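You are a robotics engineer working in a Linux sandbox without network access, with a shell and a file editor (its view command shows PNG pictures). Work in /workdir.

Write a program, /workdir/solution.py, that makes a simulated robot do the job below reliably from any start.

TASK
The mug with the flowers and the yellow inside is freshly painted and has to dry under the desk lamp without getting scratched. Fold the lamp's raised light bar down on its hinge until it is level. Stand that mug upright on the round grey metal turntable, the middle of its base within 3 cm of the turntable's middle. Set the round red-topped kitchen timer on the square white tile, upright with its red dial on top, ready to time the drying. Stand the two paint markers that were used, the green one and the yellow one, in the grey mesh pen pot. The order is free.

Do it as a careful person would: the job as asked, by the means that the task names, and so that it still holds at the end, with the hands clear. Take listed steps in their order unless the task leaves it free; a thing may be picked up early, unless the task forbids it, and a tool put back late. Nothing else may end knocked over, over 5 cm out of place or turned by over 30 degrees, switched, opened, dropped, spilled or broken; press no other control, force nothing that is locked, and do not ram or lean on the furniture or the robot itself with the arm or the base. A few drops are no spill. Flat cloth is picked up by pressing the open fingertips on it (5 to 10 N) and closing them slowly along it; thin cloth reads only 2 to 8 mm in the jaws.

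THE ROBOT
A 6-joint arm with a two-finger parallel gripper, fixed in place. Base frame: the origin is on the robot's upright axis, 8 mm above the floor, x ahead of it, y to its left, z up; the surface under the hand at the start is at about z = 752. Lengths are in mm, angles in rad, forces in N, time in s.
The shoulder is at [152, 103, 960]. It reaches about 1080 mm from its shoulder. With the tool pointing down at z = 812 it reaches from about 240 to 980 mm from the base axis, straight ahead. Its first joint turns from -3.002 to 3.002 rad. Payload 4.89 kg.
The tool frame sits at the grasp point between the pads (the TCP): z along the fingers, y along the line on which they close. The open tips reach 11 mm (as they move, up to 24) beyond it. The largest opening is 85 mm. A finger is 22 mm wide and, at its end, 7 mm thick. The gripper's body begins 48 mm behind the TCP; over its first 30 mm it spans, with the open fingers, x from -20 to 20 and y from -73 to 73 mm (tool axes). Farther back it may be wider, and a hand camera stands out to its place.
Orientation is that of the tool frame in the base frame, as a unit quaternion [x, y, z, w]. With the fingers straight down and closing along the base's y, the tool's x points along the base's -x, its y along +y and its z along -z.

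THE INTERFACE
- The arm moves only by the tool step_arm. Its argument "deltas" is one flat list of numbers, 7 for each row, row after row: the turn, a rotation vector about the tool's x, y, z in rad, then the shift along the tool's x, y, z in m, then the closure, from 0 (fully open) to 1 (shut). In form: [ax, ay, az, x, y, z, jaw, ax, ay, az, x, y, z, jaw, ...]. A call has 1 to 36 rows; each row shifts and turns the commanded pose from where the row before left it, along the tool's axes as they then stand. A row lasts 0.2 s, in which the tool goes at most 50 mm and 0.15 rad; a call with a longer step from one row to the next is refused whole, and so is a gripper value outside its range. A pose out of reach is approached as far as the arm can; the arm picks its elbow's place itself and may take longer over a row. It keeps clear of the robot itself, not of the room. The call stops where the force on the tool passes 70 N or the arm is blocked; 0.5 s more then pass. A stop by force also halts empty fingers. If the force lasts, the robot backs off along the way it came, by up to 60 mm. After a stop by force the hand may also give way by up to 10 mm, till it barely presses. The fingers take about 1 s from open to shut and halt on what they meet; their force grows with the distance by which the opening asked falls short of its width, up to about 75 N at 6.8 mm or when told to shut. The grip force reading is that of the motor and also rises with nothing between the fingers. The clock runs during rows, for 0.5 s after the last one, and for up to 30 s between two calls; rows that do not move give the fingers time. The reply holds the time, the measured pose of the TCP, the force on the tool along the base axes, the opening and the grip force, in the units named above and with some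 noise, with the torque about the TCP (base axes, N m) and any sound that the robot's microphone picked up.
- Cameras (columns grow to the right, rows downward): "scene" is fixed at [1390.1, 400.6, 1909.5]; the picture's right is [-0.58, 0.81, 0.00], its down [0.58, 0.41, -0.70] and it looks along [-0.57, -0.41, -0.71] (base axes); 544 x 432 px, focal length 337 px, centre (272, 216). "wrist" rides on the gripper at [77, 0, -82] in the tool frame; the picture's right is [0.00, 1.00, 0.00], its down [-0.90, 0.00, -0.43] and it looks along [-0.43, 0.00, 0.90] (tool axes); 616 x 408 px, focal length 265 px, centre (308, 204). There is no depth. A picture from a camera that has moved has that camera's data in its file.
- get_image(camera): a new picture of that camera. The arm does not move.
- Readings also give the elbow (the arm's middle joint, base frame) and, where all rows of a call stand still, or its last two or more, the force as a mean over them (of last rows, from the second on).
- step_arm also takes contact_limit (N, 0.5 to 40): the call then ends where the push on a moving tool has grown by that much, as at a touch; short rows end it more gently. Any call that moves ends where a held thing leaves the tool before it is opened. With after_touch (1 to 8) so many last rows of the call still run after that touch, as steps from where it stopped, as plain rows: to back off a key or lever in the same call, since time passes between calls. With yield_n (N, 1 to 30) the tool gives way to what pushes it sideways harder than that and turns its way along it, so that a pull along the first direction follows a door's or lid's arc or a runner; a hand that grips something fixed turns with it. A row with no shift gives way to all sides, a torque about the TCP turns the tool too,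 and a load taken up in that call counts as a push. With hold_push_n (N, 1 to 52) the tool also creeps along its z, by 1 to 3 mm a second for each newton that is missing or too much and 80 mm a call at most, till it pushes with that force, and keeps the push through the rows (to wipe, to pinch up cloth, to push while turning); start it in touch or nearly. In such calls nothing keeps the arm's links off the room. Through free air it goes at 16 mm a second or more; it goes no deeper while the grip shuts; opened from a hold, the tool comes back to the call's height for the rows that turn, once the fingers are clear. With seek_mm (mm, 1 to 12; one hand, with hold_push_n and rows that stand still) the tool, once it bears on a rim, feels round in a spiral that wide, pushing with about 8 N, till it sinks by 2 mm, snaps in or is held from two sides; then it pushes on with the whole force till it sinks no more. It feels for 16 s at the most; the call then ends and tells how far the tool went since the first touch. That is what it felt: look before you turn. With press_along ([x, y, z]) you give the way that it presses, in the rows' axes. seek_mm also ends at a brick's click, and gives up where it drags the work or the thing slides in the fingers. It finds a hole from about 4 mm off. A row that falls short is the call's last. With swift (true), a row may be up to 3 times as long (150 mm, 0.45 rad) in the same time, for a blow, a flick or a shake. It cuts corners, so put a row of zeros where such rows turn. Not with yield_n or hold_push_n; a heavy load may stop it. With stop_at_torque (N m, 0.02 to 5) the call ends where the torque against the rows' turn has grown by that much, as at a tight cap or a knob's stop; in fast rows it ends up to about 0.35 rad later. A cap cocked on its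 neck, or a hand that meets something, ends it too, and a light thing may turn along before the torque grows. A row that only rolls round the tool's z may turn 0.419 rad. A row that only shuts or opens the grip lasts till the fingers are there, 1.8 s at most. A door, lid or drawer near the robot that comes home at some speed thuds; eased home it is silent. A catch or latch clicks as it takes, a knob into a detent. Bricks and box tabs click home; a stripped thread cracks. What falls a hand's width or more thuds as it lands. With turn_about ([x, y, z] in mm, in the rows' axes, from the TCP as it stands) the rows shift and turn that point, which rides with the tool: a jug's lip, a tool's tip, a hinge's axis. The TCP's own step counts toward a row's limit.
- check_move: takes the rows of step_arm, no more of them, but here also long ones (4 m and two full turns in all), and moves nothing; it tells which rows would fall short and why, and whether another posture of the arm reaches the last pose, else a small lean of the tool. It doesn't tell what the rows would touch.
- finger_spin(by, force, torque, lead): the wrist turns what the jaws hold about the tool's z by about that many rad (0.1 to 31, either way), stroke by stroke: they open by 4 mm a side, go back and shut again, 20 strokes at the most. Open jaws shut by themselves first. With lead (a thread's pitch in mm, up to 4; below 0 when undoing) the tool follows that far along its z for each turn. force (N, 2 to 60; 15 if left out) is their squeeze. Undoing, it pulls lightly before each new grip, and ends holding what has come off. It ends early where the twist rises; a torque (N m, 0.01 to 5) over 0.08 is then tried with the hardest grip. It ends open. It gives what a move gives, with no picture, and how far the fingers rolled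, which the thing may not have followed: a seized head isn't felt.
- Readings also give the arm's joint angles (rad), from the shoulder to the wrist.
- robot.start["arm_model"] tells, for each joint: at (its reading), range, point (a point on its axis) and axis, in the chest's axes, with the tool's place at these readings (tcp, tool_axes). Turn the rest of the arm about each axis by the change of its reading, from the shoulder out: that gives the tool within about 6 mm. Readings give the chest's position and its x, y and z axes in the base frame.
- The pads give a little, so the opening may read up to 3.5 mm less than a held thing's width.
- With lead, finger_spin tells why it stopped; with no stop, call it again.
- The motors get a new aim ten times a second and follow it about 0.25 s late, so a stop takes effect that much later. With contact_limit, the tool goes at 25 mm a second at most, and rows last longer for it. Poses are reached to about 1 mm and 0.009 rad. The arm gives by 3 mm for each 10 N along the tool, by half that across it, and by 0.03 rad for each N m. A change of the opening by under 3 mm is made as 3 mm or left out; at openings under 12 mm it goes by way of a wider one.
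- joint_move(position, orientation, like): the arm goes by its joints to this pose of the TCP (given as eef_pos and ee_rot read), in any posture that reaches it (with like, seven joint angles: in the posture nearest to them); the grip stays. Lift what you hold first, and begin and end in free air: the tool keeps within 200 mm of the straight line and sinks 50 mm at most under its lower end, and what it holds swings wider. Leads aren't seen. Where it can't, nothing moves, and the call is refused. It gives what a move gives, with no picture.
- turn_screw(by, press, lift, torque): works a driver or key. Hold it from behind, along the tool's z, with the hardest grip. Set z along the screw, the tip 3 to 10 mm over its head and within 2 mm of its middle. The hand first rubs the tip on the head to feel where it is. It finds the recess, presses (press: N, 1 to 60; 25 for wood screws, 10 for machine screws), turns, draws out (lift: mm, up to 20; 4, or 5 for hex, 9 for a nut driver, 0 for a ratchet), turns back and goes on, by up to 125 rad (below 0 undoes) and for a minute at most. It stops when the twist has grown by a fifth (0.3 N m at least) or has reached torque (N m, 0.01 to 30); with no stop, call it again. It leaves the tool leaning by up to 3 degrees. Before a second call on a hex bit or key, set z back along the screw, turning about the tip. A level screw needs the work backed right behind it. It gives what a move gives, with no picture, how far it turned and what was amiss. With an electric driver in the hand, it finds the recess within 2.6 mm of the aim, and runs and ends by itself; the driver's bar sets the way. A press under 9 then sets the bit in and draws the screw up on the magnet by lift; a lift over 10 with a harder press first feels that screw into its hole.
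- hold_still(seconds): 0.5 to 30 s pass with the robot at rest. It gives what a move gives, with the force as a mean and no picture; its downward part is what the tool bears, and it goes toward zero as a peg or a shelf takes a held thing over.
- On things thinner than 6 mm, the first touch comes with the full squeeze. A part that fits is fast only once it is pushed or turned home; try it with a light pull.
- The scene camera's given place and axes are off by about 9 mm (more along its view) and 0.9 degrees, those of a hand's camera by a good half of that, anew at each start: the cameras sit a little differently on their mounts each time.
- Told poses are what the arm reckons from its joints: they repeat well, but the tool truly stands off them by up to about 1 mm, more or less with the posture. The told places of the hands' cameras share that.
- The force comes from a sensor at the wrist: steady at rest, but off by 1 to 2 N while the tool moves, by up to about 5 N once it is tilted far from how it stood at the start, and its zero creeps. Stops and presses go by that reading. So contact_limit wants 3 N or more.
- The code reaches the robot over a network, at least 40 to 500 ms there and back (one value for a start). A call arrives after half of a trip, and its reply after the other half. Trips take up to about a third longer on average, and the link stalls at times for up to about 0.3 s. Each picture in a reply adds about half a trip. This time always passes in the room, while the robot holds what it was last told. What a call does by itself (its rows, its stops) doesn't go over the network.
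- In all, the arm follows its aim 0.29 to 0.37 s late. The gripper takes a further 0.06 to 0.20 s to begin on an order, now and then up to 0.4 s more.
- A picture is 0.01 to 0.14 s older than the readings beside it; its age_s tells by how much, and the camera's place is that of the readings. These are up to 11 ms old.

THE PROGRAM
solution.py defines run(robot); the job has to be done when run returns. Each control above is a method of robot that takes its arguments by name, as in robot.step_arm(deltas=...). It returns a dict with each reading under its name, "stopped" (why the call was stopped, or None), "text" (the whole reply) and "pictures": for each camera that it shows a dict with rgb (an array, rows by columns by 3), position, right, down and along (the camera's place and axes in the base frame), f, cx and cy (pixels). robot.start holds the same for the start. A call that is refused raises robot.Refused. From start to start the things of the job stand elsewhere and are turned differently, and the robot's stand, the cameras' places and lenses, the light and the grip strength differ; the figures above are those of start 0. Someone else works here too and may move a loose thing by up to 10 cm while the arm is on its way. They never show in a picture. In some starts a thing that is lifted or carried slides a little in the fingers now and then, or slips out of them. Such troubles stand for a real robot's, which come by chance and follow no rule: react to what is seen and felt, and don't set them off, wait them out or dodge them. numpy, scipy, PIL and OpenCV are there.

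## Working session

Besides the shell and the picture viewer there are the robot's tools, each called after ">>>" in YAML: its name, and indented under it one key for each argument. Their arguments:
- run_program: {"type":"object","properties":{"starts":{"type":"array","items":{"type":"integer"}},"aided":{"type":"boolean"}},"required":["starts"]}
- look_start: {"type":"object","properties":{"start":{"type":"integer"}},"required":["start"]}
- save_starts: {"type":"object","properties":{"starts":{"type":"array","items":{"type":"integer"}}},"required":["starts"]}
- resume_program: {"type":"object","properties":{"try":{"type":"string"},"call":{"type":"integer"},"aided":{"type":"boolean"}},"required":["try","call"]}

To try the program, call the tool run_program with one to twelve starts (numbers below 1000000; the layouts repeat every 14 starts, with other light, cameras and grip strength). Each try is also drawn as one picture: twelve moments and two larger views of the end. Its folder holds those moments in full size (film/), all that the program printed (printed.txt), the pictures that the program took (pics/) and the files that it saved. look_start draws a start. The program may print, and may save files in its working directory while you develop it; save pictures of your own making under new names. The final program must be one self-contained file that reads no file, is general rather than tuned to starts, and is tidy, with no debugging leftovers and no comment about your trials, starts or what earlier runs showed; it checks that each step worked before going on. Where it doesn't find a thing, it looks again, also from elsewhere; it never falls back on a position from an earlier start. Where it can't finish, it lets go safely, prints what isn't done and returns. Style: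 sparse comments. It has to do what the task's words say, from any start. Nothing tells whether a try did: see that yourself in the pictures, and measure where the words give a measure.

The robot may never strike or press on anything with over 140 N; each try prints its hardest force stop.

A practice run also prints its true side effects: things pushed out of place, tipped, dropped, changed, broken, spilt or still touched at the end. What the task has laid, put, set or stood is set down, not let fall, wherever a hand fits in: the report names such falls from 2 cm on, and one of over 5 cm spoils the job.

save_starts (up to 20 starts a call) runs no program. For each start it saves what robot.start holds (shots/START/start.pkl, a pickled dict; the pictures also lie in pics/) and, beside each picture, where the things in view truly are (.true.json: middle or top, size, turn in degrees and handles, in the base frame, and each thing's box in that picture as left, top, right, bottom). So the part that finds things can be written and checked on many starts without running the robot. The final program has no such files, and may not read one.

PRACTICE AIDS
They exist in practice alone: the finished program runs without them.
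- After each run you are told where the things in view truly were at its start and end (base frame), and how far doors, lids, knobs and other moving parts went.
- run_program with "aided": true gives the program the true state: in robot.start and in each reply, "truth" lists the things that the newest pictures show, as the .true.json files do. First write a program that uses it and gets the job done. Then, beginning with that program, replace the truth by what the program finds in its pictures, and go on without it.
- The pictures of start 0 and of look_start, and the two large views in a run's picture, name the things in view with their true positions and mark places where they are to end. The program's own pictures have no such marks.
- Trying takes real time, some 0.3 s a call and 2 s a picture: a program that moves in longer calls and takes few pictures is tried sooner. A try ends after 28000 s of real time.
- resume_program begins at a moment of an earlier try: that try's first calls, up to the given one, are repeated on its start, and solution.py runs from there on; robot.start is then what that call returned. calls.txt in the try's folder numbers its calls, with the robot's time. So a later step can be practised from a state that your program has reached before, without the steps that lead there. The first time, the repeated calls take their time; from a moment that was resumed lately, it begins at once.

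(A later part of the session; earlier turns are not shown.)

```bash
cd /workdir && cat src/c_view.py src/d_find.py
```

```text
# ---------------------------------------------------------------- pictures

def ramp(x, low, high):
    return np.clip((x - low) / (high - low), 0, 1)


def colour_channels(rgb):
    """Soft 0..1 maps of the colours that matter, after taking out the picture's colour cast."""
    image = rgb.astype(np.float32)
    top, bottom = image.max(2), image.min(2)
    plain = (top > 110) & (top < 248) & (top - bottom < 0.22 * top)
    if plain.sum() > 500:
        cast = np.median(image[plain] / image[plain].mean(1, keepdims=True), axis=0)
        image = image / (1 + (cast - 1) * ramp(bottom, 256, 235)[..., None])
    image = image.astype(np.float32)
    hue, _, value = cv2.split(cv2.cvtColor(image / 255, cv2.COLOR_RGB2HSV))
    vivid = (image.max(2) - image.min(2)) / (image.max(2) + 15)

    def tint(centre, sure, none):
        return ramp(np.abs((hue - centre + 180) % 360 - 180), none, sure) * vivid

    light = image.mean(2) / 255
    paper = cv2.blur(cv2.morphologyEx(light, cv2.MORPH_CLOSE, np.ones((11, 11), np.uint8)), (3, 3))
    return {"red": tint(2, 12, 20), "yellow": tint(50, 14, 24), "green": tint(125, 35, 55), "blue": tint(205, 25, 45),
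            "warm": tint(25, 30, 45), "vivid": vivid, "shade": 1 - light, "dark": ramp(value, 0.62, 0.42),
            "lines": np.clip(paper - light, 0, 1)}


class View:
    """A wrist picture with its camera's place; mount is the correction to the told place that all views share."""

    def __init__(self, picture, mount, pose, hidden):
        self.rgb = np.asarray(picture["rgb"], np.uint8)
        self.mount = mount
        self.told_eye = np.array(picture["position"], float)
        self.told_axes = np.array([picture["right"], picture["down"], picture["along"]], float).T
        self.f, self.centre = float(picture["f"]), np.array([picture["cx"], picture["cy"]]) - 0.5
        self.channels = colour_channels(self.rgb)
        self.pose, self.hidden = pose, hidden
        self.remount()

    def camera(self, mount):
        return self.told_eye + self.told_axes @ mount[3:], self.told_axes @ turn(mount[:3])

    def remount(self):
        """Takes over the newest correction and masks what the hand and its load hide."""
        self.eye, self.axes = self.camera(self.mount)
        covered = np.zeros(self.rgb.shape[:2], np.uint8)
        spheres = carried(self.hidden, self.pose[0][None], self.pose[1][None])[0]
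        spots, depth = self.project(spheres[:, :3])
        for spot, d, radius in zip(spots, depth, spheres[:, 3]):
            if d > radius + 12:
                stretch = np.sqrt(1 + ((spot - self.centre) ** 2).sum() / self.f ** 2)
                cv2.circle(covered, tuple(int(x) for x in spot), int(self.f * (radius + 2.5) / d * stretch), 1, -1)
        near = cv2.dilate(covered, np.ones((31, 31), np.uint8)) > 0
        parts, _ = ndimage.label((near & (self.rgb.max(2) < 75)) | (covered > 0))
        covered = np.isin(parts, np.unique(parts[covered > 0])).astype(np.uint8)
        self.free = 1.0 - cv2.dilate(covered, np.ones((5, 5), np.uint8)).astype(np.float32)

    def project(self, X):
        local = (X - self.eye) @ self.axes
        return self.centre + self.f * local[..., :2] / np.maximum(local[..., 2:], 1e-3), local[..., 2]

    def read(self, image, spots):
        flat = np.clip(spots.reshape(-1, 2), -10, 5000).astype(np.float32)
        flat = np.pad(flat, ((0, -len(flat) % 512), (0, 0))).reshape(-1, 512, 2)
        values = cv2.remap(image, flat, None, cv2.INTER_LINEAR, borderValue=0)
        return values.ravel()[:spots.size // 2].reshape(spots.shape[:-1])

    def sample(self, channel, X):
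        """The channel at these points, and whether each is in plain view."""
        spots, depth = self.project(X)
        return self.read(self.channels[channel], spots), (self.read(self.free, spots) > 0.99) & (depth > 20)


def calibrate(views):
    """Finds how the camera truly sits on the hand, from features matched between the views."""
    sift, matcher = cv2.SIFT_create(contrastThreshold=0.02, enable_precise_upscale=True), cv2.BFMatcher()
    features = []
    for view in views:
        mask = cv2.erode((view.free > 0).astype(np.uint8), np.ones((9, 9), np.uint8))
        keys, looks = sift.detectAndCompute(cv2.cvtColor(view.rgb, cv2.COLOR_RGB2GRAY), mask)
        rays = np.array([[*(np.array(key.pt) - view.centre) / view.f, 1.0] for key in keys])
        features.append((rays, np.array([key.size for key in keys]), looks))
    pairs = []
    for i, j in itertools.combinations(range(len(views)), 2):
        if min(len(features[i][0]), len(features[j][0])) < 10 or np.linalg.norm(views[i].eye - views[j].eye) < 30:
            continue
        good = [(a.queryIdx, a.trainIdx) for a, b in matcher.knnMatch(features[i][2], features[j][2], k=2)
                if a.distance < 0.75 * b.distance]
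        if len(good) >= 6:
            a, b = np.array(good).T
            sharp = 1 / np.hypot(1, np.maximum(features[i][1][a], features[j][1][b]) / 5)
            pairs.append((i, j, features[i][0][a], features[j][0][b], sharp))
    if len(pairs) < 4:
        return False

    def misses(mount):
        cameras = [view.camera(mount) for view in views]
        out = []
        for i, j, a, b, sharp in pairs:
            a, b = unit(a) @ cameras[i][1].T, unit(b) @ cameras[j][1].T
            base = unit(cameras[j][0] - cameras[i][0])
            na, nb = np.cross(base, a), np.cross(base, b)
            out.append(views[i].f * sharp * (na * b).sum(1) / np.sqrt((na ** 2).sum(1) + (nb ** 2).sum(1) + 1e-6))
        return np.concatenate(out)

    spread = np.array([0.008] * 3 + [4.0] * 3)
    mount = np.zeros(6)
    for scale in (3.0, 1.0, 0.4):
        keep = np.abs(misses(mount)) < 5 * scale
        mount = least_squares(lambda m: np.r_[misses(m)[keep], 0.3 * m / spread], mount, loss="cauchy",
                              f_scale=scale, x_scale=spread).x
    if (np.abs(misses(mount)) < 0.6).sum() < 80 or np.abs(mount / spread).max() > 5:
        return False
    views[0].mount[:] = mount
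    for view in views:
        view.remount()
    return True


# ---------------------------------------------------------------- finding things
# A thing's place is (x, y, z of its foot, yaw). A search over flattened views finds it roughly;
# fitting its outline to the edges in the pictures makes that exact.


def patch(x0, x1, y0, y1, both_sides=False):
    points = np.mgrid[x0:x1 + 0.1:1.0, y0:y1 + 0.1:1.0].reshape(2, -1).T
    return np.vstack([points, points * [1, -1]]) if both_sides else points


def ring(inner, outer):
    points = patch(-outer, outer, -outer, outer)
    radius = np.hypot(*points.T)
    return points[(radius >= inner) & (radius <= outer)]


def circle_edge(radius):
    normals = heading(np.linspace(0, 2 * np.pi, 360, endpoint=False))[:, :2]
    return np.c_[normals * radius, normals]


def sides_edge(x0, x1, y):
    points = patch(x0, x1, y, y, True)
    return np.c_[points, np.tile([0.0, 1.0], (len(points), 1))]


def square_edge(a, b):
    return np.vstack([sides_edge(4 - a, a - 4, b), sides_edge(4 - b, b - 4, a)[:, [1, 0, 3, 2]]])


def drum_outline(low, high):
    """The silhouette of an upright drum between two circles (radius, z): points, tangents and outward normals."""
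    def outline(eye):
        out = heading(np.linspace(0, 2 * np.pi, 48, endpoint=False))
        facing = (out @ eye - high[0]) * (high[1] - low[1]) + (eye[2] - high[1]) * (low[0] - high[0]) > 0
        X = np.where(facing[:, None], out * low[0] + UP * low[1], out * high[0] + UP * high[1])
        return X, np.cross(UP, out), out
    return outline


def slab_outline(a, b, low, high):
    def outline(eye):
        sides = []
        for out, half, length in zip(heading(np.arange(4) * np.pi / 2), (a, b, a, b), (b, a, b, a)):
            along = np.cross(UP, out)
            X = out * half + UP * (low if out @ eye > half else high) + np.outer(np.linspace(-0.8, 0.8, 12) * length, along)
            sides.append((X, np.tile(along, (12, 1)), np.tile(out, (12, 1))))
        return tuple(np.vstack(part) for part in zip(*sides))
    return outline


def beam_outline(a, b, side, half_side, half_other):
    """The two silhouette edges of a straight bar of oblong section."""
    a, b, side = (np.asarray(v, float) for v in (a, b, side))
    along = unit(b - a)
    corners = np.array([side * i * half_side + np.cross(along, side) * j * half_other for i in (-1, 1) for j in (-1, 1)])

    def outline(eye):
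        ray = a - eye - along * ((a - eye) @ along)
        across = unit(np.cross(along, ray))
        spread = (corners @ across) / ((corners + ray) @ unit(ray))
        line = np.linspace(a, b, 24)
        X = np.vstack([line + corners[spread.argmax()], line + corners[spread.argmin()]])
        return X, np.tile(along, (48, 1)), np.repeat([across, -across], 24, 0)
    return outline


def pen_outline(eye):
    along, middle = np.array([1.0, 0, 0]), UP * PEN_R
    across = unit(np.cross(along, eye - middle))
    line = np.linspace(middle + along * (PEN_COLLAR + 4), middle + along * (PEN_FOOT - 6), 16)
    X, T, N = [line + across * PEN_R, line - across * PEN_R], [np.tile(along, (32, 1))], [np.repeat([across, -across], 16, 0)]
    crown = np.cross(across, along)
    for x, way in ((PEN_COLLAR, -1), (PEN_FOOT - 1, 1)):
        if way < 0 and eye[0] > x + 1.2 * np.hypot(eye[1], eye[2]) or way > 0 and eye[0] < x - 1.2 * np.hypot(eye[1], eye[2]):
            continue
        lift = PEN_R * 0.9 * (-0.8 if way > 0 and eye[0] > x else 1)
        X.append(middle + along * x + crown * lift + np.outer(np.linspace(-2.5, 2.5, 5), across))
        T.append(np.tile(across, (5, 1)))
        N.append(np.tile(along * way, (5, 1)))
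    return np.vstack(X), np.vstack(T), np.vstack(N)


@dataclass
class Cue:
    """A channel's mean over some points at some height; it counts in full from about this level on."""
    weight: float
    channel: str
    level: float
    height: float
    points: np.ndarray


@dataclass
class Look:
    """What a thing looks like: cues for the search, and an outline for the fit with its channel and contrast."""
    cues: list
    outline: object
    channel: str
    contrast: float
    turns: bool = False
    flip: float = 0.0

    @property
    def parts(self):
        return [(standing, self.outline, self.channel, self.contrast)]


def pen_look(colour, level):
    return Look([Cue(0.8, colour, level, 8, patch(PEN_COLLAR + 3, PEN_FOOT - 3, -3, 3)),
                 Cue(0.15, colour, level / 2, 8, patch(PEN_TOP + 1, PEN_TOP + 3, -3, 3)),
                 Cue(0.2, "edge", 0.5, 7, sides_edge(PEN_TOP + 6, PEN_COLLAR - 4, PEN_R)),
                 Cue(0.15, colour, level, 8, patch(PEN_FOOT - 14, PEN_FOOT - 3, -3, 3)),
                 Cue(-1.0, "vivid", 0.3, 8, patch(PEN_COLLAR, PEN_FOOT, 11, 16, True)),
                 Cue(-0.5, "vivid", 0.4, 8, patch(PEN_TOP + 10, PEN_COLLAR - 6, -4, 4)),
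                 Cue(-0.3, colour, level, 8, patch(PEN_FOOT + 6, PEN_FOOT + 16, -3, 3))],
                pen_outline, colour, 0.1, True, PEN_COLLAR + PEN_FOOT)


LOOKS = {
    "turntable": Look([Cue(1.1, "edge", 0.7, WHEEL_H, circle_edge(WHEEL_R)), Cue(0.2, "vivid", 0.3, WHEEL_H, ring(0, 12)),
                       Cue(-1.0, "vivid", 0.4, WHEEL_H, ring(30, 85))],
                      drum_outline((WHEEL_R, WHEEL_H - 2), (WHEEL_R, WHEEL_H - 1)), "any", 0.025),
    "pot": Look([Cue(1.1, "edge", 1.0, POT_H - 1, circle_edge(POT_R)), Cue(0.35, "edge", 0.5, POT_FLOOR, circle_edge(POT_R - 3)),
                 Cue(0.7, "shade", 1.0, POT_H, ring(35, 39)), Cue(-0.7, "shade", 1.0, POT_H, ring(45, 50)),
                 Cue(-1.0, "vivid", 0.8, POT_H, ring(0, 38))],
                drum_outline((POT_R - 1, 1), (POT_R, POT_H - 2)), "shade", 0.03),
    "tile": Look([Cue(0.8, "edge", 0.8, TILE_H, square_edge(TILE_HALF, TILE_HALF)),
                  Cue(0.25, "warm", 0.07, TILE_H, patch(-43, 14, 30, 43)), Cue(0.2, "blue", 0.1, TILE_H, patch(22, 28, 30, 43)),
                  Cue(0.1, "lines", 0.15, TILE_H, patch(35, 42, 30, 43)), Cue(-1.0, "vivid", 0.25, TILE_H, patch(-45, 45, -45, 12))],
                 slab_outline(TILE_HALF, TILE_HALF, TILE_H, TILE_H), "light", 0.02, True),
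    "timer": Look([Cue(1.2, "red", 0.5, 57, ring(0, 25)), Cue(-1.0, "red", 0.3, 55, ring(38, 46))],
                  drum_outline((TIMER_R, 49.5), (TIMER_R - 1, 55.5)), "red", 0.15),
    "mug": Look([Cue(1.25, "yellow", 0.6, MUG_H, ring(24, 38)), Cue(-1.0, "yellow", 0.4, MUG_H, ring(47, 56))],
                drum_outline((MUG_R, MUG_H - 2), (MUG_R - 0.5, MUG_H - 0.5)), "yellow", 0.15),
    "green marker": pen_look("green", 0.17),
    "yellow marker": pen_look("yellow", 0.45),
    "lamp": Look([Cue(0.6, "edge", 0.7, LAMP_BASE[2], square_edge(*LAMP_BASE[:2])), Cue(0.8, "dark", 1.0, LAMP_BASE[2], patch(-48, 48, -72, 72)),
                  Cue(-0.4, "dark", 1.0, LAMP_BASE[2], patch(-4, 4, 40, 60)), Cue(-0.6, "dark", 1.0, 0, patch(70, 90, -80, 80)),
                  Cue(-0.5, "vivid", 1.0, LAMP_BASE[2], patch(-48, 48, -72, 72))],
                 slab_outline(*LAMP_BASE[:2], 3.6, LAMP_BASE[2] - 0.5), "shade", 0.08, True, 0.1),
    "sponge": Look([Cue(1.1, "green", 0.25, SPONGE[2], patch(-40, 40, -27, 27))],
                   slab_outline(*SPONGE[:2], SPONGE[2] - 6, SPONGE[2]), "green", 0.08, True),
}
GOOD_MATCH = 0.74


def flatten(views, channel, z, xs, ys):
    """The views' mean of a channel on the level plane z, and where any of them sees that plane.

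    The channel "edge" is complex: the brightness slope's direction, doubled so that its sign drops out.
    """
    X = np.dstack([*np.meshgrid(xs, ys), np.full((len(ys), len(xs)), z)])
    total, weight = np.zeros(X.shape[:2]), np.zeros(X.shape[:2])
    for view in views:
        spots, depth = view.project(X)
        seen = (view.read(view.free, spots) > 0.99) & (depth > 20)
        if not seen.any():
            continue
        blur = max(0.35 * (xs[1] - xs[0]) * view.f / max(np.median(depth[seen]), 100), 0.3)
        values = view.read(cv2.GaussianBlur(view.channels["shade" if channel == "edge" else channel], (0, 0), blur), spots)
        if channel == "edge":
            smooth = cv2.GaussianBlur(values, (0, 0), 0.6)
            slope = (cv2.Sobel(smooth, cv2.CV_32F, 1, 0) + 1j * cv2.Sobel(smooth, cv2.CV_32F, 0, 1)) / 8
            values = slope ** 2 / (np.abs(slope) ** 2 + 0.012 ** 2)
            seen = ndimage.binary_erosion(seen, iterations=2)
        near = seen * (300 / np.linalg.norm(X - view.eye, axis=2)) ** 3
        total, weight = total + values * near, weight + near
    return total / np.maximum(weight, 1e-6), (weight > 0).astype(np.float32)


def stencil(points, yaw, cell, values=1.0):
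    spots = points[:, :2] @ turn(UP * yaw)[:2, :2].T / cell
    half = int(np.abs(spots).max()) + 2
    size, corner = 2 * half + 1, np.floor(spots).astype(int)
    kernel = np.zeros(size * size)
    for dx, dy in itertools.product((0, 1), repeat=2):
        share = np.prod(1 - np.abs(spots - corner - (dx, dy)), axis=1) * values / len(points)
        kernel += np.bincount((corner[:, 1] + dy + half) * size + corner[:, 0] + dx + half, share, size * size)
    return kernel.reshape(size, size).astype(np.float32)


def scan(look, views, table, centre, span, cell, yaws, count):
    """The best few matches (score, place) on a grid of this cell size."""
    xs, ys = (c + np.arange(-(span + 100) // cell, (span + 100) // cell + 1) * cell for c in centre[:2])
    X, Y = np.meshgrid(xs, ys)
    inside = (np.hypot(X - centre[0], Y - centre[1]) <= span) & (np.hypot(X, Y) < 1200) & (X > 180)
    maps = {(channel, height): flatten(views, channel, table + height, xs, ys)
            for channel, height in {(cue.channel, cue.height) for cue in look.cues}}

    def match(image, cue, yaw, values=1.0):
        kernel = stencil(cue.points, yaw, cell, values)
        return cv2.filter2D(image.astype(np.float32), -1, kernel, borderType=cv2.BORDER_CONSTANT)

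    best, best_yaw = np.full(X.shape, -1.0), np.zeros(X.shape)
    for yaw in yaws:
        main = look.cues[0]
        score, cover = 0.0, match(maps[main.channel, main.height][1], main, yaw)
        for cue in look.cues:
            image = maps[cue.channel, cue.height][0]
            if cue.channel == "edge":
                double = 2 * (np.arctan2(cue.points[:, 3], cue.points[:, 2]) + yaw)
                mean = match(image.real, cue, yaw, np.cos(double)) + match(image.imag, cue, yaw, np.sin(double))
            else:
                mean = match(image, cue, yaw)
            score += cue.weight * np.tanh(mean / np.maximum(cover, 0.7) / cue.level)
        score = np.where(inside & (cover > 0.4), score, -1.0)
        best_yaw[score > best] = yaw
        best = np.maximum(best, score)
    matches = []
    for _ in range(count):
        at = np.unravel_index(best.argmax(), best.shape)
        if best[at] > 0:
            matches.append((float(best[at]), np.array([X[at], Y[at], table, wrap(best_yaw[at])])))
        best[np.hypot(X - X[at], Y - Y[at]) < 40] = -1
    return matches


def search(look, views, table, centre, span):
    """The best few matches (score, place) within span of centre."""
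    yaws = np.arange(48 if look.turns else 1) * 2 * np.pi / 48
    matches = []
    for _, place in scan(look, views, table, centre, span, 5.0, yaws, 3):
        near = place[3] + np.array([-0.06, 0.0, 0.06] if look.turns else [0.0])
        matches += scan(look, views, table, place, 10, 2.5, near, 1)
        if look.flip:
            other = place[:3] + heading(place[3]) * look.flip
            matches += scan(look, views, table, other, 10, 2.5, near + np.pi, 1)
    return matches


def standing(place):
    return place[:3], turn(UP * place[3])


def edge_points(view, X, T, N, channel, contrast, reach):
    """For outline points: which are in view, which meet an edge within reach (mm), where, and the edge's normal."""
    spots, depth = view.project(X)
    normal = unit((view.project(X + T)[0] - spots)[:, ::-1] * [1, -1] + 1e-9)
    normal *= np.where(((view.project(X + N)[0] - spots) * normal).sum(1) < 0, -1, 1)[:, None]
    pixels = float(np.clip(reach * view.f / max(np.median(depth), 30), 2.0, 30))
    steps = np.arange(-np.ceil(pixels) - 1.5, np.ceil(pixels) + 1.6, 0.5)
    lines = spots[:, None] + steps[None, :, None] * normal[:, None]
    seen = (view.read(view.free, lines).min(1) > 0.99) & (depth > 20)
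    profile = view.read(view.channels["shade" if channel in ("any", "light") else channel], lines)
    drop = profile[:, :-4] - profile[:, 4:]
    drop = {"any": np.abs(drop), "light": -drop}.get(channel, drop)
    steps = steps[2:-2]
    peak = 1 + (drop * np.exp(-0.5 * (steps / pixels) ** 2))[:, 1:-1].argmax(1)
    before, top, after = (drop[np.arange(len(X)), peak + i] for i in (-1, 0, 1))
    nudge = np.clip(0.25 * (after - before) / np.maximum(2 * top - before - after, 1e-4), -0.5, 0.5)
    return seen, seen & (top > contrast), spots + (steps[peak] + nudge)[:, None] * normal, normal


def fit(parts, views, start, spread, reaches=(7.0, 4.0, 2.5)):
    """Moves a place so that its outlines lie on edges; returns it and the share of the outline that does.

    parts are (frame, outline, channel, contrast), frame giving origin and axes for a place.
    """
    place = start = np.array(start, float)
    spread = np.array(spread, float)
    for reach in reaches:
        found, visible = [], 0
        for view, (frame, outline, channel, contrast) in itertools.product(views, parts):
            origin, axes = frame(place)
            X, T, N = outline((view.eye - origin) @ axes)
            seen, met, spots, normal = edge_points(view, origin + X @ axes.T, T @ axes.T, N @ axes.T, channel, contrast, reach)
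            visible += seen.sum()
            if met.any():
                found.append((view, frame, X[met], spots[met], normal[met]))
        if sum(len(item[2]) for item in found) < 12:
            return place, 0.0

        def misses(p):
            frames = {frame: frame(p) for frame, *_ in parts}
            return np.concatenate([((view.project(frames[frame][0] + X @ frames[frame][1].T)[0] - spots) * normal).sum(1)
                                   for view, frame, X, spots, normal in found])

        place = least_squares(lambda p: np.r_[misses(p), (p - start) / spread], place, loss="soft_l1",
                              f_scale=0.5, x_scale=spread).x
    return place, float((np.abs(misses(place)) < 1.5).sum() / visible)


def colour_along(views, channel, X, level):
    """How strongly each view shows the channel on each line of points (the last but one axis of X)."""
    shares = []
    for view in views:
        values, seen = view.sample(channel, X)
        shares.append((np.tanh(values / level) * seen).sum(-1) / np.maximum(seen.sum(-1), X.shape[-2] / 2))
    return np.array(shares)


def flowers(place, views):
    """How much paint the wall of a mug at this place shows."""
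    paint = [0.0]
    for view in views:
        if apart(view.eye, place) > 0.3 * (view.eye[2] - place[2]) + MUG_R:
            out = heading(bearing(view.eye - place[:3]) + np.linspace(-0.9, 0.9, 15))
            wall = place[:3] + out[:, None] * MUG_R + np.outer(np.linspace(25, 65, 9), UP)
            paint.append(colour_along([view], "vivid", wall.reshape(-1, 3), 0.5)[0])
    return max(paint)


def handle_bearing(place, views):
    """The way that the mug's yellow handle points; where no view shows it, it is behind the mug."""
    angles = np.linspace(-np.pi, np.pi, 72, endpoint=False)
    X = place[:3] + heading(angles)[:, None] * np.linspace(52, 70, 6)[:, None] + UP * (MUG_H - 14)
    yellow = colour_along(views, "yellow", X, 0.5)
    narrow = (yellow - np.maximum(np.roll(yellow, 3, 1), np.roll(yellow, -3, 1))).clip(0).sum(0)
    return angles[narrow.argmax()] if narrow.max() > 0.25 else bearing(place[:3] - views[-1].eye)


def marker_in_pot(name, pot, views):
    """The marker as a rod that stands in the pot, or None; it takes views from two sides."""
    grid = np.mgrid[-32:33:4.0, -32:33:4.0, 0:1].reshape(3, -1).T
    grid = grid[np.linalg.norm(grid, axis=1) <= POT_R - PEN_R - 1] + pot[:3]
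    feet = np.repeat(grid, len(grid), 0) + UP * POT_FLOOR
    ways = unit(np.tile(grid, (len(grid), 1)) + UP * POT_H - feet)
    look, length, barrel = LOOKS[name], PEN_FOOT - PEN_TOP, np.linspace(8, PEN_FOOT - PEN_COLLAR - 3, 12)
    shares = [colour_along(views, look.channel, feet[:, None] + ways[:, None] * along[:, None], look.cues[0].level)
              for along in (barrel, length - barrel)]
    score = np.maximum(*(np.sqrt(share.min(0) * share.max(0)) for share in shares))
    best = score.argmax()
    debug(name, "in pot", score[best], feet[best] - pot[:3], ways[best])
    return Rod(feet[best], feet[best] + ways[best] * length, PEN_R + 2) if score[best] > 0.35 else None


def bar_frame(lamp):
    """The hinge and the bar's axes, for a lamp's place with the bar's angle as its fifth number."""
    return lamp[:3] + UP * POLE_H, turn(UP * lamp[3]) @ turn([0, -lamp[4], 0])


BAR_PART = (bar_frame, beam_outline([40, 0, 0.7], [300, 0, 0.7], [0, 1, 0], 14.5, 4.7), "shade", 0.06)
LAMP_PARTS = [*LOOKS["lamp"].parts, BAR_PART,
              (standing, beam_outline([0, 0, 70], [0, 0, 340], [1, 0, 0], 7.4, 11.9), "shade", 0.03)]


def fit_lamp(place, views):
    """The lamp's place with the bar's angle, or None."""
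    angles = np.radians(np.arange(-10.0, 90.0, 1.0))
    ways = np.outer(np.cos(angles), heading(place[3])) + np.outer(np.sin(angles), UP)
    X = place[:3] + UP * POLE_H + ways[:, None] * np.linspace(60, 300, 25)[:, None]
    dark = colour_along(views, "dark", X, 1.0).sum(0)
    ridge = ndimage.gaussian_filter1d(dark - ndimage.grey_opening(dark, 21), 1.0)
    lamp, _ = fit(LAMP_PARTS, views, np.r_[place[:4], angles[ridge.argmax()]], (10, 10, 0.3, 0.03, 0.1), (12, 7, 4, 2.5))
    _, share = fit([BAR_PART], views, lamp, (0.01, 0.01, 0.01, 1e-5, 1e-5), (2.5,))
    return lamp if share > 0.5 else None
```

```bash
cd /workdir && cat src/e_desk.py src/w_debug.py; cat build.sh; cat tools.py dev.py
```

```text
# ---------------------------------------------------------------- the desk

# A sweep over the space in front of the robot: the camera's place above the desk, its aim on the desk, its yaw.
SURVEY = [((400, -60, 560), (640, -230), -0.6), ((430, -140, 450), (520, -120), -1.5), ((580, -40, 450), (740, -120), 0.2),
          ((430, 120, 480), (560, 40), 1.2), ((640, 160, 480), (820, 160), -0.9), ((700, 360, 440), (860, 400), 1.7),
          ((640, 330, 500), (840, 330), 0.4)]
WHOLE_DESK = (700.0, 50.0), 750.0


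class Desk:
    """Where the things are, kept up to date from the wrist camera."""

    def __init__(self, robot, arm):
        self.robot, self.arm = robot, arm
        self.mount, self.calibrated = np.zeros(6), False
        self.table = TABLE_GUESS
        self.places, self.potted = {}, {}
        self.bar = None
        self.first = self.view(robot.start)

    def view(self, reply):
        return View(reply["pictures"]["wrist"], self.mount, self.arm.pose, self.arm.hand())

    def snap(self):
        return self.view(self.robot.get_image(camera="wrist"))

    def shapes(self, name):
        place = self.places[name]
        foot, ahead = place[:3], heading(place[3])
        if name in MARKERS:
            return [Rod(foot + UP * PEN_R + ahead * PEN_TOP, foot + UP * PEN_R + ahead * PEN_FOOT, PEN_R)]
        if name == "mug":
            grip = foot + ahead * (MUG_HANDLE - 10) + UP * (MUG_H - 16)
            return [Drum(foot + UP * MUG_H, MUG_R, MUG_WALL), Rod(grip - ahead * 25, grip, 11), Rod(grip, grip - UP * 60, 11)]
        if name == "lamp":
            hinge = foot + UP * POLE_H
            angles = np.linspace(0, 1.3, 10) if self.bar is None else [self.bar]
            return [Block(foot, place[3], np.add(LAMP_BASE, 2)), Block(foot, place[3], (12, 65, 28)), Rod(foot, hinge, 18),
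                    *(Rod(hinge, hinge + BAR_LENGTH * (ahead * np.cos(a) + UP * np.sin(a)), 22) for a in angles)]
        return [{"timer": Drum(foot + UP * TIMER_H, TIMER_R), "turntable": Drum(foot + UP * WHEEL_H, WHEEL_R),
                 "pot": Drum(foot + UP * POT_H, POT_R, 3.0), "sponge": Block(foot, place[3], SPONGE),
                 "tile": Block(foot, place[3], (TILE_HALF, TILE_HALF, TILE_H))}[name]]

    def obstacles(self, *but):
        things = [shape for name in self.places if name not in but for shape in self.shapes(name)]
        return [Plane(UP * (self.table - 30 * ("table" in but)), UP), *things, *self.potted.values()]

    def ground(self, name, place):
        """The height of what a thing at this place stands on."""
        if name in ("mug", "timer", *MARKERS):
            for support, height in (("turntable", WHEEL_H), ("tile", TILE_H)):
                if support in self.places and self.shapes(support)[0].distance(at_height(place, self.table)) < 0:
                    return self.table + height
        return self.table

    def locate(self, name, views, centre, span, doubt=0.03):
        """The thing's place within span of centre, or None; doubt is how far its height may be off."""
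        look, wheel = LOOKS[name], self.places.get("turntable")
        matches = search(look, views, self.table, centre, span)
        if wheel is not None and self.ground(name, wheel) > self.table and apart(wheel, centre) < span + WHEEL_R:
            matches += search(look, views, self.table + WHEEL_H, wheel, WHEEL_R)
        matches = [(score, place) for score, place in matches if abs(self.ground(name, place) - place[2]) < 10]
        self.score = max([m[0] for m in matches], default=0)  # DEBUG
        matches = [(score + (2 * flowers(place, views) if name == "mug" else 0), place)
                   for score, place in matches if score > GOOD_MATCH]
        for _, place in sorted(matches, key=lambda match: -match[0]):
            place[2] = self.ground(name, place)
            place, share = fit(look.parts, views, place, (10, 10, doubt, 0.1 if look.turns else 1e-4))
            self.share = share  # DEBUG
            if share > 0.45:
                if name == "mug":
                    place[3] = handle_bearing(place, views)
                return place
        return None

    def still_there(self, name, view):
        """Whether the part of the thing's outline that is in view lies where it was noted."""
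        place, share = fit(LOOKS[name].parts, [view], self.places[name], (3, 3, 0.03, 1e-4), (5.0, 2.5))
        debug("  still_there", name, share, apart(place, self.places[name]))
        return share > 0.6 and apart(place, self.places[name]) < 5

    def survey(self, offset=(0, 0, 0)):
        """Looks over the whole desk for everything that has no place yet."""
        views = [] if self.calibrated else [self.first]
        for eye, aim, yaw in SURVEY:
            pose = looking(np.add(eye, offset) + UP * self.table, at_height(aim, self.table), yaw)
            with suppress(Trouble):
                if self.arm.clearances([pose], self.obstacles(), self.arm.hand()).min() > 30:
                    self.arm.travel(pose, self.obstacles())
                    views.append(self.snap())
        self.calibrated = self.calibrated or calibrate(views)
        if not self.places:
            for names in (("timer", "mug"), ("timer", "mug", "turntable", *MARKERS)):
                found = [self.locate(name, views, *WHOLE_DESK, doubt=15) for name in names]
                heights = [place[2] for place in found if place is not None and abs(place[2] - self.table) < 35]
                self.table = float(np.median(heights or [self.table]))
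                debug("table", self.table, np.array(heights), self.calibrated)
        for name in LOOKS:
            if name not in self.places and name not in self.potted:
                place = self.locate(name, views, *WHOLE_DESK)
                debug("survey", name, place, self.score)
                if place is not None:
                    self.places[name] = place

    def look_at(self, name, distance, side=None):
        target = self.places[name][:3] + UP * LOOKS[name].cues[0].height
        self.arm.travel(self.arm.viewpoint(target, distance, self.obstacles(), side), self.obstacles())
        return self.snap()

    def review(self, view, wanted, span=140.0):
        """Notes what this picture shows to have moved; tells whether it shows the wanted thing."""
        shown = False
        for name in [name for name in LOOKS if name in self.places]:
            old = self.places[name]
            distance = np.linalg.norm(view.eye - old[:3])
            if name != wanted and distance > 480:
                continue
            new = self.locate(name, [view], old, span)
            if name == wanted:
                debug("  review", name, None if new is None else new - old, self.score, self.share)
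                shown = new is not None or self.still_there(name, view)
            if new is not None and (name == wanted or apart(new, old) > 3 + 0.02 * distance):
                if name != wanted: debug("  MOVED", name, new - old, self.score, self.share)
                self.places[name] = new
        return shown

    def find(self, name):
        """Looks for the thing from close by, then from farther off and other sides, then over the whole desk."""
        close = {"lamp": 400, "turntable": 290}.get(name, 240)
        for offset in ((0, 0, 0), (-50, 60, -60), None):
            for distance, side, span in ((close, None, 140), (430, None, 300), (340, 0.6, 250), (340, -0.6, 250)):
                with suppress(NoWay):
                    if name in self.places:
                        view = self.look_at(name, distance, side)
                        if self.review(view, name, span):
                            return view
            if offset is not None:
                self.places.pop(name, None)
                self.survey(offset)
        raise Missing(f"the {name} is not to be seen")

    def find_potted(self):
        """Looks into the pot from two sides and notes which markers stand in it."""
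        self.find("pot")
        views = [self.look_at("pot", 230, side) for side in (1.2, -1.2)]
        rods = {name: marker_in_pot(name, self.places["pot"], views) for name in MARKERS}
        self.potted = {name: rod for name, rod in rods.items() if rod is not None}
        for name in self.potted:
            self.places.pop(name, None)

    def find_lamp(self):
        """Measures the hinge and the bar's angle from above the lamp's base and from two places beside the bar."""
        views = [self.find("lamp")]
        place = self.places["lamp"]
        hinge, ahead, across = place[:3] + UP * POLE_H, heading(place[3]), lamp_axis(place)
        for along, out, up in ((30, 350, 130), (220, 360, 290), (120, 300, 200), (-40, 400, 260)):
            eye, target = hinge + ahead * along - across * out + UP * up, hinge + ahead * 90 + UP * 60
            pose = looking(eye, target, bearing(target - eye))
            with suppress(NoWay):
                if self.arm.clearances([pose], self.obstacles(), self.arm.hand()).min() > 30:
                    self.arm.travel(pose, self.obstacles())
                    views.append(self.snap())
            lamp = fit_lamp(place, views) if len(views) > 2 else None
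            if lamp is not None:
                debug("lamp", lamp[:3], np.degrees(lamp[3:]))
                self.places["lamp"], self.bar = lamp[:4], lamp[4]
                return lamp
        raise Trouble("the lamp's bar is not to be seen")


def lamp_axis(place):
    """The hinge's axis, pointing away from the robot."""
    axis = heading(place[3] + np.pi / 2)
    return axis * np.sign(axis[:2] @ place[:2])


np.set_printoptions(suppress=True, linewidth=200)


def debug(*items):
    print(*(np.round(x, 2) if isinstance(x, (float, np.ndarray, np.floating)) else x for x in items))
cd /workdir; cat src/[a-w]_*.py > solution.py; python3 -c "import solution"; python3 -m pyflakes solution.py 2>/dev/null
import pickle, json, numpy as np, cv2, glob, os
def load(s):
    return pickle.load(open(f'/workdir/shots/{s}/start.pkl','rb'))
def truth(s):
    T={}
    for c in ('scene','wrist'):
        for t in json.load(open(f'/workdir/shots/{s}/pics/000_{c}.true.json'))['things']:
            T.setdefault(t['name'],t)
    return T
def save(n,rgb): cv2.imwrite(n,np.ascontiguousarray(rgb[...,::-1]))
def montage(ims,cols):
    h=max(i.shape[0] for i in ims); w=max(i.shape[1] for i in ims)
    rows=(len(ims)+cols-1)//cols
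    M=np.zeros((rows*h,cols*w,3),np.uint8)
    for k,i in enumerate(ims):
        if i.ndim==2: i=np.dstack([i]*3)
        M[k//cols*h:k//cols*h+i.shape[0],k%cols*w:k%cols*w+i.shape[1]]=i
    return M
def runpics(run,cam='wrist'):
    out=[]
    d=run if run.startswith('/') else f'/workdir/runs/{run}'
    for f in sorted(glob.glob(f'{d}/pics/*_{cam}.png')):
        j=json.load(open(f[:-4]+'.json')); d={k:(np.array(v) if isinstance(v,list) else v) for k,v in j.items()}
        d['rgb']=cv2.imread(f)[...,::-1].copy(); d['name']=os.path.basename(f)[:-4]; out.append(d)
    return out
def sheet(run,idx=None,cols=3,k=1.0,out='/workdir/tmp/a.png'):
    P=runpics(run); ims=[]
    for i in (range(len(P)) if idx is None else idx):
        im=cv2.resize(P[i]['rgb'],None,fx=k,fy=k,interpolation=cv2.INTER_AREA); cv2.putText(im,f"{i}:{P[i]['name']}",(3,14),0,0.5,(0,0,255),1); ims.append(im)
    save(out,montage(ims,cols))
import sys,glob,time
from tools import *
src=''.join(open(f).read() for f in sorted(glob.glob('/workdir/src/[a-w]_*.py')))
exec(compile(src,'all','exec'))
NOM_AXES=np.array([[0,1,0],[-0.9029,0,-0.4299],[-0.4299,0,0.9029]]).T
def toolpose(p):
    A=np.array([p['right'],p['down'],p['along']]).T; R=A@NOM_AXES.T
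    return p['position']-R@CAMERA_AT,R
def mkviews(run,width=85):
    mount=np.zeros(6)
    return [View(p,mount,toolpose(p),hand_spheres(width)) for p in runpics(run)]
RUNS={s:(f'009_start{s}' if s in(2,5) else f'010_start{s}')+'/../'+(f'009_start{s}' if s in(2,5) else f'010_start{s}') for s in range(1,15)}
def data(s):
    run=f'/workdir/data/s{s}'
    P=runpics(run); mount=np.zeros(6); f=f'/workdir/tmp/mount{s}.npy'
    if os.path.exists(f): mount[:]=np.load(f)
    V=[View(p,mount,toolpose(p),hand_spheres(85)) for p in P]
    T=truth(s); t={}
    c=lambda n: np.array(T[n].get('centre',T[n].get('top')),float)
    zt=t['table']=T['test tile']['foot_top_z'][0]
    h=np.radians(T['daisy mug']['yaw']+180)
    t['mug']=np.r_[at_height(c('daisy mug')-21*heading(h),zt),h]
    t['wheel']=np.r_[at_height(c('middle of the banding wheel'),zt),0]
    t['timer']=np.r_[at_height(c('kitchen timer'),zt),0]
    t['pot']=np.r_[at_height(c('pen pot'),zt),0]
    t['tile']=np.r_[at_height(c('test tile'),zt),np.radians(T['test tile']['yaw'])]
    for k,n in (('green','new green paint marker'),('yellow','yellow paint marker')): t[k]=np.r_[at_height(c(n),zt),np.radians(T[n]['yaw']+90)]
    L=T['light bar of the lamp']; t['lamp']=np.r_[at_height(L['pivot'],zt),bearing(np.cross(UP,L['axis']))]
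    t['lamp'][3]=bearing(c('middle of the banding wheel')-np.array(L['pivot']))-np.radians(28.5)
    return V,t
```

```bash
cd /workdir && cat src/f_job.py
```

```text
# ---------------------------------------------------------------- the job

HOLDS = {"timer": (55.0, 58.0, 66.0), "mug": (0.0, 2.0, 16.0), **dict.fromkeys(MARKERS, (0.0, 8.5, 16.0))}  # asked, least, most
CARRY_HEIGHT = 120.0


def same_place(name, a, b):
    return apart(a, b) < 5 and (name not in MARKERS or abs(wrap(a[3] - b[3])) < 0.08)


def corner(width):
    """The fingertip's corner on the camera's side, in the tool frame; it is the lowest when the tool leans."""
    return np.array([11.0, 0.0, tip_reach(width)])


def from_above(cost, width, pose, height):
    return Move(cost, width, moved(pose, UP * height), moved(pose, UP * height), pose, moved(pose, UP * CARRY_HEIGHT))


def timer_grasps(place):
    for swing in np.arange(-1.8, 1.81, 0.15):
        pose = place[:3] + UP * (12 + tip_reach(2 * TIMER_R)), tool_frame(bearing(place) + swing)
        yield from_above(3 * abs(swing), OPEN, pose, 75)


def mug_grasps(place):
    """A pinch on the bare band under the rim, away from the handle and above the paint."""
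    for swing, tilt, side in itertools.product(np.arange(-0.9, 0.71, 0.2), (0.55, 0.7, 0.85), (1, -1)):
        yaw = bearing(place) + swing
        R, out = tool_frame(yaw, tilt), yaw + side * np.pi / 2
        pinch = place[:3] + heading(out) * (MUG_R - MUG_WALL / 2) + UP * (MUG_H - 18)
        pinch += heading(yaw) * (10 * np.sin(tilt) - 11 * np.cos(tilt))
        cost = 2 * abs(swing + 0.1) + 20 * (tilt - 0.55) + 10 * max(0, 1.1 - abs(wrap(out - place[3]))) + (side < 0)
        yield from_above(cost, 36.0, (pinch - R @ corner(MUG_WALL), R), 70)


def marker_grasps(place):
    """The tool leans toward the end that is to go down, by choice the barrel's."""
    for end, along, tilt, width in itertools.product((1, -1), (-20, -6, -48, -60), (0.62, 0.72, 0.5), (34.0, 26.0)):
        yaw = place[3] + (end < 0) * np.pi
        R = tool_frame(yaw, tilt)
        x = along if end > 0 else PEN_TOP + PEN_FOOT - along
        cost = 12 * (end < 0) + 0.06 * abs(along + 20) + 8 * abs(tilt - 0.62) + 0.3 * (34 - width)
        yield from_above(cost, width, (place[:3] + heading(place[3]) * x - R @ corner(width), R), 70)


def stand_moves(grasp, foot, spot, width, peek):
    """Ways to stand a thing, taken with this grasp at foot, on the spot; peek shifts the last look along the tool's x."""
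    ahead = wrap(bearing(spot) - bearing(-grasp[1][:, 0]))
    for swing in np.arange(-1.8, 1.81, 0.15):
        Q = turn(UP * (ahead + swing))
        pose = spot + Q @ (grasp[0] - foot), Q @ grasp[1]
        ready = moved(pose, UP * 55 + peek * heading(bearing(pose[1][:, 0])))
        yield Move(3 * abs(swing), width, ready, moved(pose, UP * 35), pose, moved(pose, UP * 75))


def pot_moves(end, down, pot):
    """Ways to stand a held marker in the pot, leaning toward the rim; its low end and axis are in the tool frame."""
    tilt = np.arccos(down[2]) - 0.15
    for yaw, aside in itertools.product(bearing(pot) + np.arange(-12, 12) * np.pi / 12, (0, 12, -12)):
        R = tool_frame(yaw, -tilt)
        spot = pot[:3] + UP * POT_FLOOR - heading(yaw) * (10 - abs(aside) / 4) + heading(yaw + np.pi / 2) * aside
        pose = spot - R @ end, R
        above = moved(pose, UP * (POT_H + 25))
        cost = 0.1 * abs(aside) + abs(abs(wrap(yaw - bearing(pot))) - 0.8)
        yield Move(cost, 24.0, moved(above, heading(yaw) * 75 + UP * 15), above, pose, moved(pose, -R[:, 2] * 85))


class Job:
    def __init__(self, robot):
        self.arm = Arm(robot)
        self.desk = Desk(robot, self.arm)
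        self.held = None
        self.origin = None

    def holds(self, name):
        return HOLDS[name][1] < self.arm.width < HOLDS[name][2]

    def check_hold(self):
        if not self.holds(self.held):
            raise Trouble(f"the {self.held} is not in the fingers")

    def approach(self, name, moves, but, enough):
        """Goes to where the best move begins, until a last picture from there shows that nothing has moved."""
        arm, desk = self.arm, self.desk
        desk.find(name)
        for _ in range(6):
            before = dict(desk.places)
            move = arm.choose(moves(before[name]), desk.obstacles(*but), enough)
            debug("  move", name, move.cost, move.width, move.pose[0], np.degrees(split_turn(*move.pose)),
                  arm.clearances([move.ready, move.above, move.pose], desk.obstacles(*but), arm.hand(move.width)).min())
            if not self.held:
                arm.grip(move.width)
            arm.travel(move.ready, desk.obstacles())
            if not desk.review(desk.snap(), name):
                desk.find(name)
            elif all(same_place(other, before[other], desk.places[other]) for other in before):
                desk.places[name] = before[name]
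                return move
        raise Trouble(f"the {name} does not stay where it is")

    def pick(self, name, grasps, body):
        """Takes the thing and lifts it; body are its spheres in its own frame. Returns the grasp and where it stood."""
        arm, desk = self.arm, self.desk
        move = self.approach(name, grasps, ("table",) if name == "mug" else ("table", name), 12 if name != "timer" else 25)
        place = desk.places[name]
        if name in MARKERS:
            touch = arm.lower(move.pose, 4.0, beyond=9.0)
            debug("  touch", touch)
            if touch is None or touch > 6:
                raise Trouble(f"the fingertips did not come down beside the {name}")
            place = place + [0, 0, touch, 0]
            arm.shift(UP * 2.2)
        elif arm.lower(move.pose, 4.0, beyond=0.0) is not None:
            raise Trouble(f"the fingers met something on the way to the {name}")
        arm.grip(HOLDS[name][0])
        debug("  gripped", name, arm.width, arm.reading["grasp_force"], arm.reading["t"])
        p, R = grasp = arm.pose
        self.held, self.origin = name, (grasp, place, move.width)
        del desk.places[name]
        self.check_hold()
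        arm.load = np.c_[(body[:, :3] @ turn(UP * place[3]).T + place[:3] - p) @ R, body[:, 3]]
        arm.shift(UP * min(CARRY_HEIGHT, desk.table + CARRY_HEIGHT - place[2]), speed=70.0)
        self.check_hold()
        return grasp, place

    def put(self, support, moves, enough, force):
        """Sets the held thing down by touch, lets go and draws the hand off; returns the pose of the release."""
        arm = self.arm
        for _ in range(3):
            move = self.approach(support, moves, ("table",) if support == "pot" else ("table", support), enough)
            arm.go(move.above, speed=100.0)
            self.check_hold()
            touch = arm.lower(move.pose, force, beyond=14.0, careful=18.0)
            debug("  put touch", touch, arm.width, arm.reading["contact_force"])
            self.check_hold()
            if touch is not None and touch < 25:
                release = arm.pose
                self.let_go(move.width)
                arm.go(moved(move.leave, UP * touch), speed=70.0)
                return release
            arm.go(move.above, speed=70.0)
        raise Trouble(f"the {self.held} did not come to stand on the {support}")

    def let_go(self, width):
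        self.arm.grip(width)
        self.held, self.arm.load = None, np.zeros((0, 4))

    def recover(self):
        """After a failed step: puts back what is still held, opens the hand and lifts it clear."""
        arm, desk, name = self.arm, self.desk, self.held
        if name:
            grasp, place, width = self.origin
            with suppress(Trouble):
                self.check_hold()
                if apart(arm.pose[0], grasp[0]) > 10:
                    arm.travel(moved(grasp, UP * CARRY_HEIGHT), desk.obstacles())
                arm.lower(grasp, 4.0, careful=18.0)
            with suppress(Trouble):
                self.check_hold()
                arm.lower((at_height(arm.pose[0], desk.table), arm.aim[1]), 4.0)
            self.let_go(width)
            desk.places[name] = place + [*(arm.pose[0] - grasp[0])[:2], 0, 0]
        arm.shift(UP * np.clip(desk.table + 190 - arm.pose[0][2], 0, 100), speed=70.0)

    def stand(self, name, grasps, body, support, height, width, peek):
        grasp, place = self.pick(name, grasps, body)
        release = self.put(support, lambda spot: stand_moves(grasp, place[:3], spot[:3] + UP * height, width, peek), 25, 4.5)
        Q = release[1] @ grasp[1].T
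        self.desk.places[name] = np.r_[release[0] + Q @ (place[:3] - grasp[0]), place[3] + bearing(Q[:, 0])]

    def stands_on(self, name, support, tolerance):
        """Whether pictures show the thing upright within this distance of the support's middle."""
        desk = self.desk
        if name not in desk.places or support not in desk.places or apart(desk.places[name], desk.places[support]) > 100:
            return False
        if not desk.review(desk.find(name), support):
            desk.find(support)
        debug("stands_on", name, apart(desk.places[name], desk.places[support]))
        return apart(desk.places[name], desk.places[support]) < tolerance

    def set_timer(self):
        self.stand("timer", timer_grasps, drum_spheres(TIMER_R, TIMER_H), "tile", TILE_H, OPEN, -50)

    def set_mug(self):
        body = np.vstack([drum_spheres(MUG_R, MUG_H), beads([62, 0, 35], [62, 0, 68], 22)])
        self.stand("mug", mug_grasps, body, "turntable", WHEEL_H, 30.0, 40)

    def pot_marker(self, name):
        body = beads([PEN_TOP + PEN_R, 0, PEN_R], [PEN_FOOT - PEN_R, 0, PEN_R], PEN_R)
        (p, R), place = self.pick(name, marker_grasps, body)
        along = heading(place[3])
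        way = np.sign(along @ R[:, 2])
        end = place[:3] + UP * PEN_R + along * (PEN_FOOT if way > 0 else PEN_TOP)
        end, down = (end - p) @ R, way * along @ R
        p, R = self.put("pot", lambda pot: pot_moves(end, down, pot), 8, 3.5)
        self.desk.potted[name] = Rod(p + R @ end, p + R @ (end - down * (PEN_FOOT - PEN_TOP)), 2 * PEN_R)

    def in_pot(self, *names):
        if any(name in self.desk.potted or name not in self.desk.places for name in names):
            self.desk.find_potted()
        return all(name in self.desk.potted for name in names)

    def fold_lamp(self):
        """Clamps the bar and leads it round its hinge, so that the light lamp is neither pushed nor tipped."""
        arm, desk = self.arm, self.desk
        lamp = np.r_[desk.places["lamp"], desk.bar]
        across = lamp_axis(lamp)

        def clamp(angle):
            hinge, axes = bar_frame(np.r_[lamp[:4], angle])
            return hinge + axes[:, 0] * 180 - across * 8, np.c_[-axes[:, 0], np.cross(axes[:, 0], across), across]

        arc = [clamp(angle) for angle in np.linspace(lamp[4], 0.05, 2 + int(abs(lamp[4]) / 0.035))]
        if arm.clearances(arc, desk.obstacles("lamp"), hand_spheres(40), 0.03).min() < 10:
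            raise Trouble("the lamp's bar is out of reach")
        arm.grip(45)
        arm.travel(moved(arc[0], -across * 90), desk.obstacles())
        seen, share = fit([BAR_PART], [desk.snap()], lamp, (3, 3, 0.3, 0.01, 0.01), (6.0, 3.0))
        debug("  bar", share, seen - lamp)
        if share < 0.5 or apart(seen, lamp) > 5:
            raise Trouble("the lamp's bar is not where it was")
        try:
            if arm.feel(arc[0], 3.0, 25.0):
                raise Trouble("the fingers met the lamp's bar")
            arm.grip(0)
            debug("  clamp", arm.width, arm.reading["contact_force"])
            if not 7 < arm.width < 16:
                raise Trouble("the fingers missed the lamp's bar")
            stopped = arm.follow(arc[1:], 40.0, trust=0.0)
            debug("  arc", arm.width, arm.reading["contact_force"])
            if stopped:
                raise Trouble(f"the bar did not follow ({stopped})")
            stopped = arm.follow([clamp(-0.01)], 10.0, trust=0.0, contact_limit=6.0)
            debug("  end", stopped, arm.reading["contact_force"])
        finally:
            arm.grip(45)
            arm.shift(-across * 90, speed=80.0)

    def lamp_level(self):
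        return abs(self.desk.find_lamp()[4]) < np.radians(2.5)

    def achieve(self, done, act):
        """Acts until the pictures show the step done; tells whether they do."""
        for attempts_left in range(5, -1, -1):
            try:
                if done():
                    return True
                if attempts_left:
                    act()
            except Trouble as trouble:
                print(f"Trouble: {trouble}.")
                with suppress(Trouble):
                    self.recover()
                if isinstance(trouble, Missing):
                    break
        return False

    def run(self):
        steps = {
            "the timer on the tile": (lambda: self.stands_on("timer", "tile", 15), self.set_timer),
            "the mug on the turntable": (lambda: self.stands_on("mug", "turntable", 22), self.set_mug),
            **{f"the {name} in the pen pot": (partial(self.in_pot, name), partial(self.pot_marker, name)) for name in MARKERS},
            "the lamp's bar level": (self.lamp_level, self.fold_lamp),
        }
        self.desk.survey()
        with suppress(Trouble):
            self.desk.find_lamp()
        for _ in range(2):  # the second round checks that everything still holds
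            undone = [goal for goal, step in steps.items() if not self.achieve(*step)]
        with suppress(Trouble):
            self.arm.grip(OPEN)
            self.arm.travel(self.desk.first.pose, self.desk.obstacles())
        print(f"Not done: {', '.join(undone)}." if undone else "Done.")


def run(robot):
    Job(robot).run()
```

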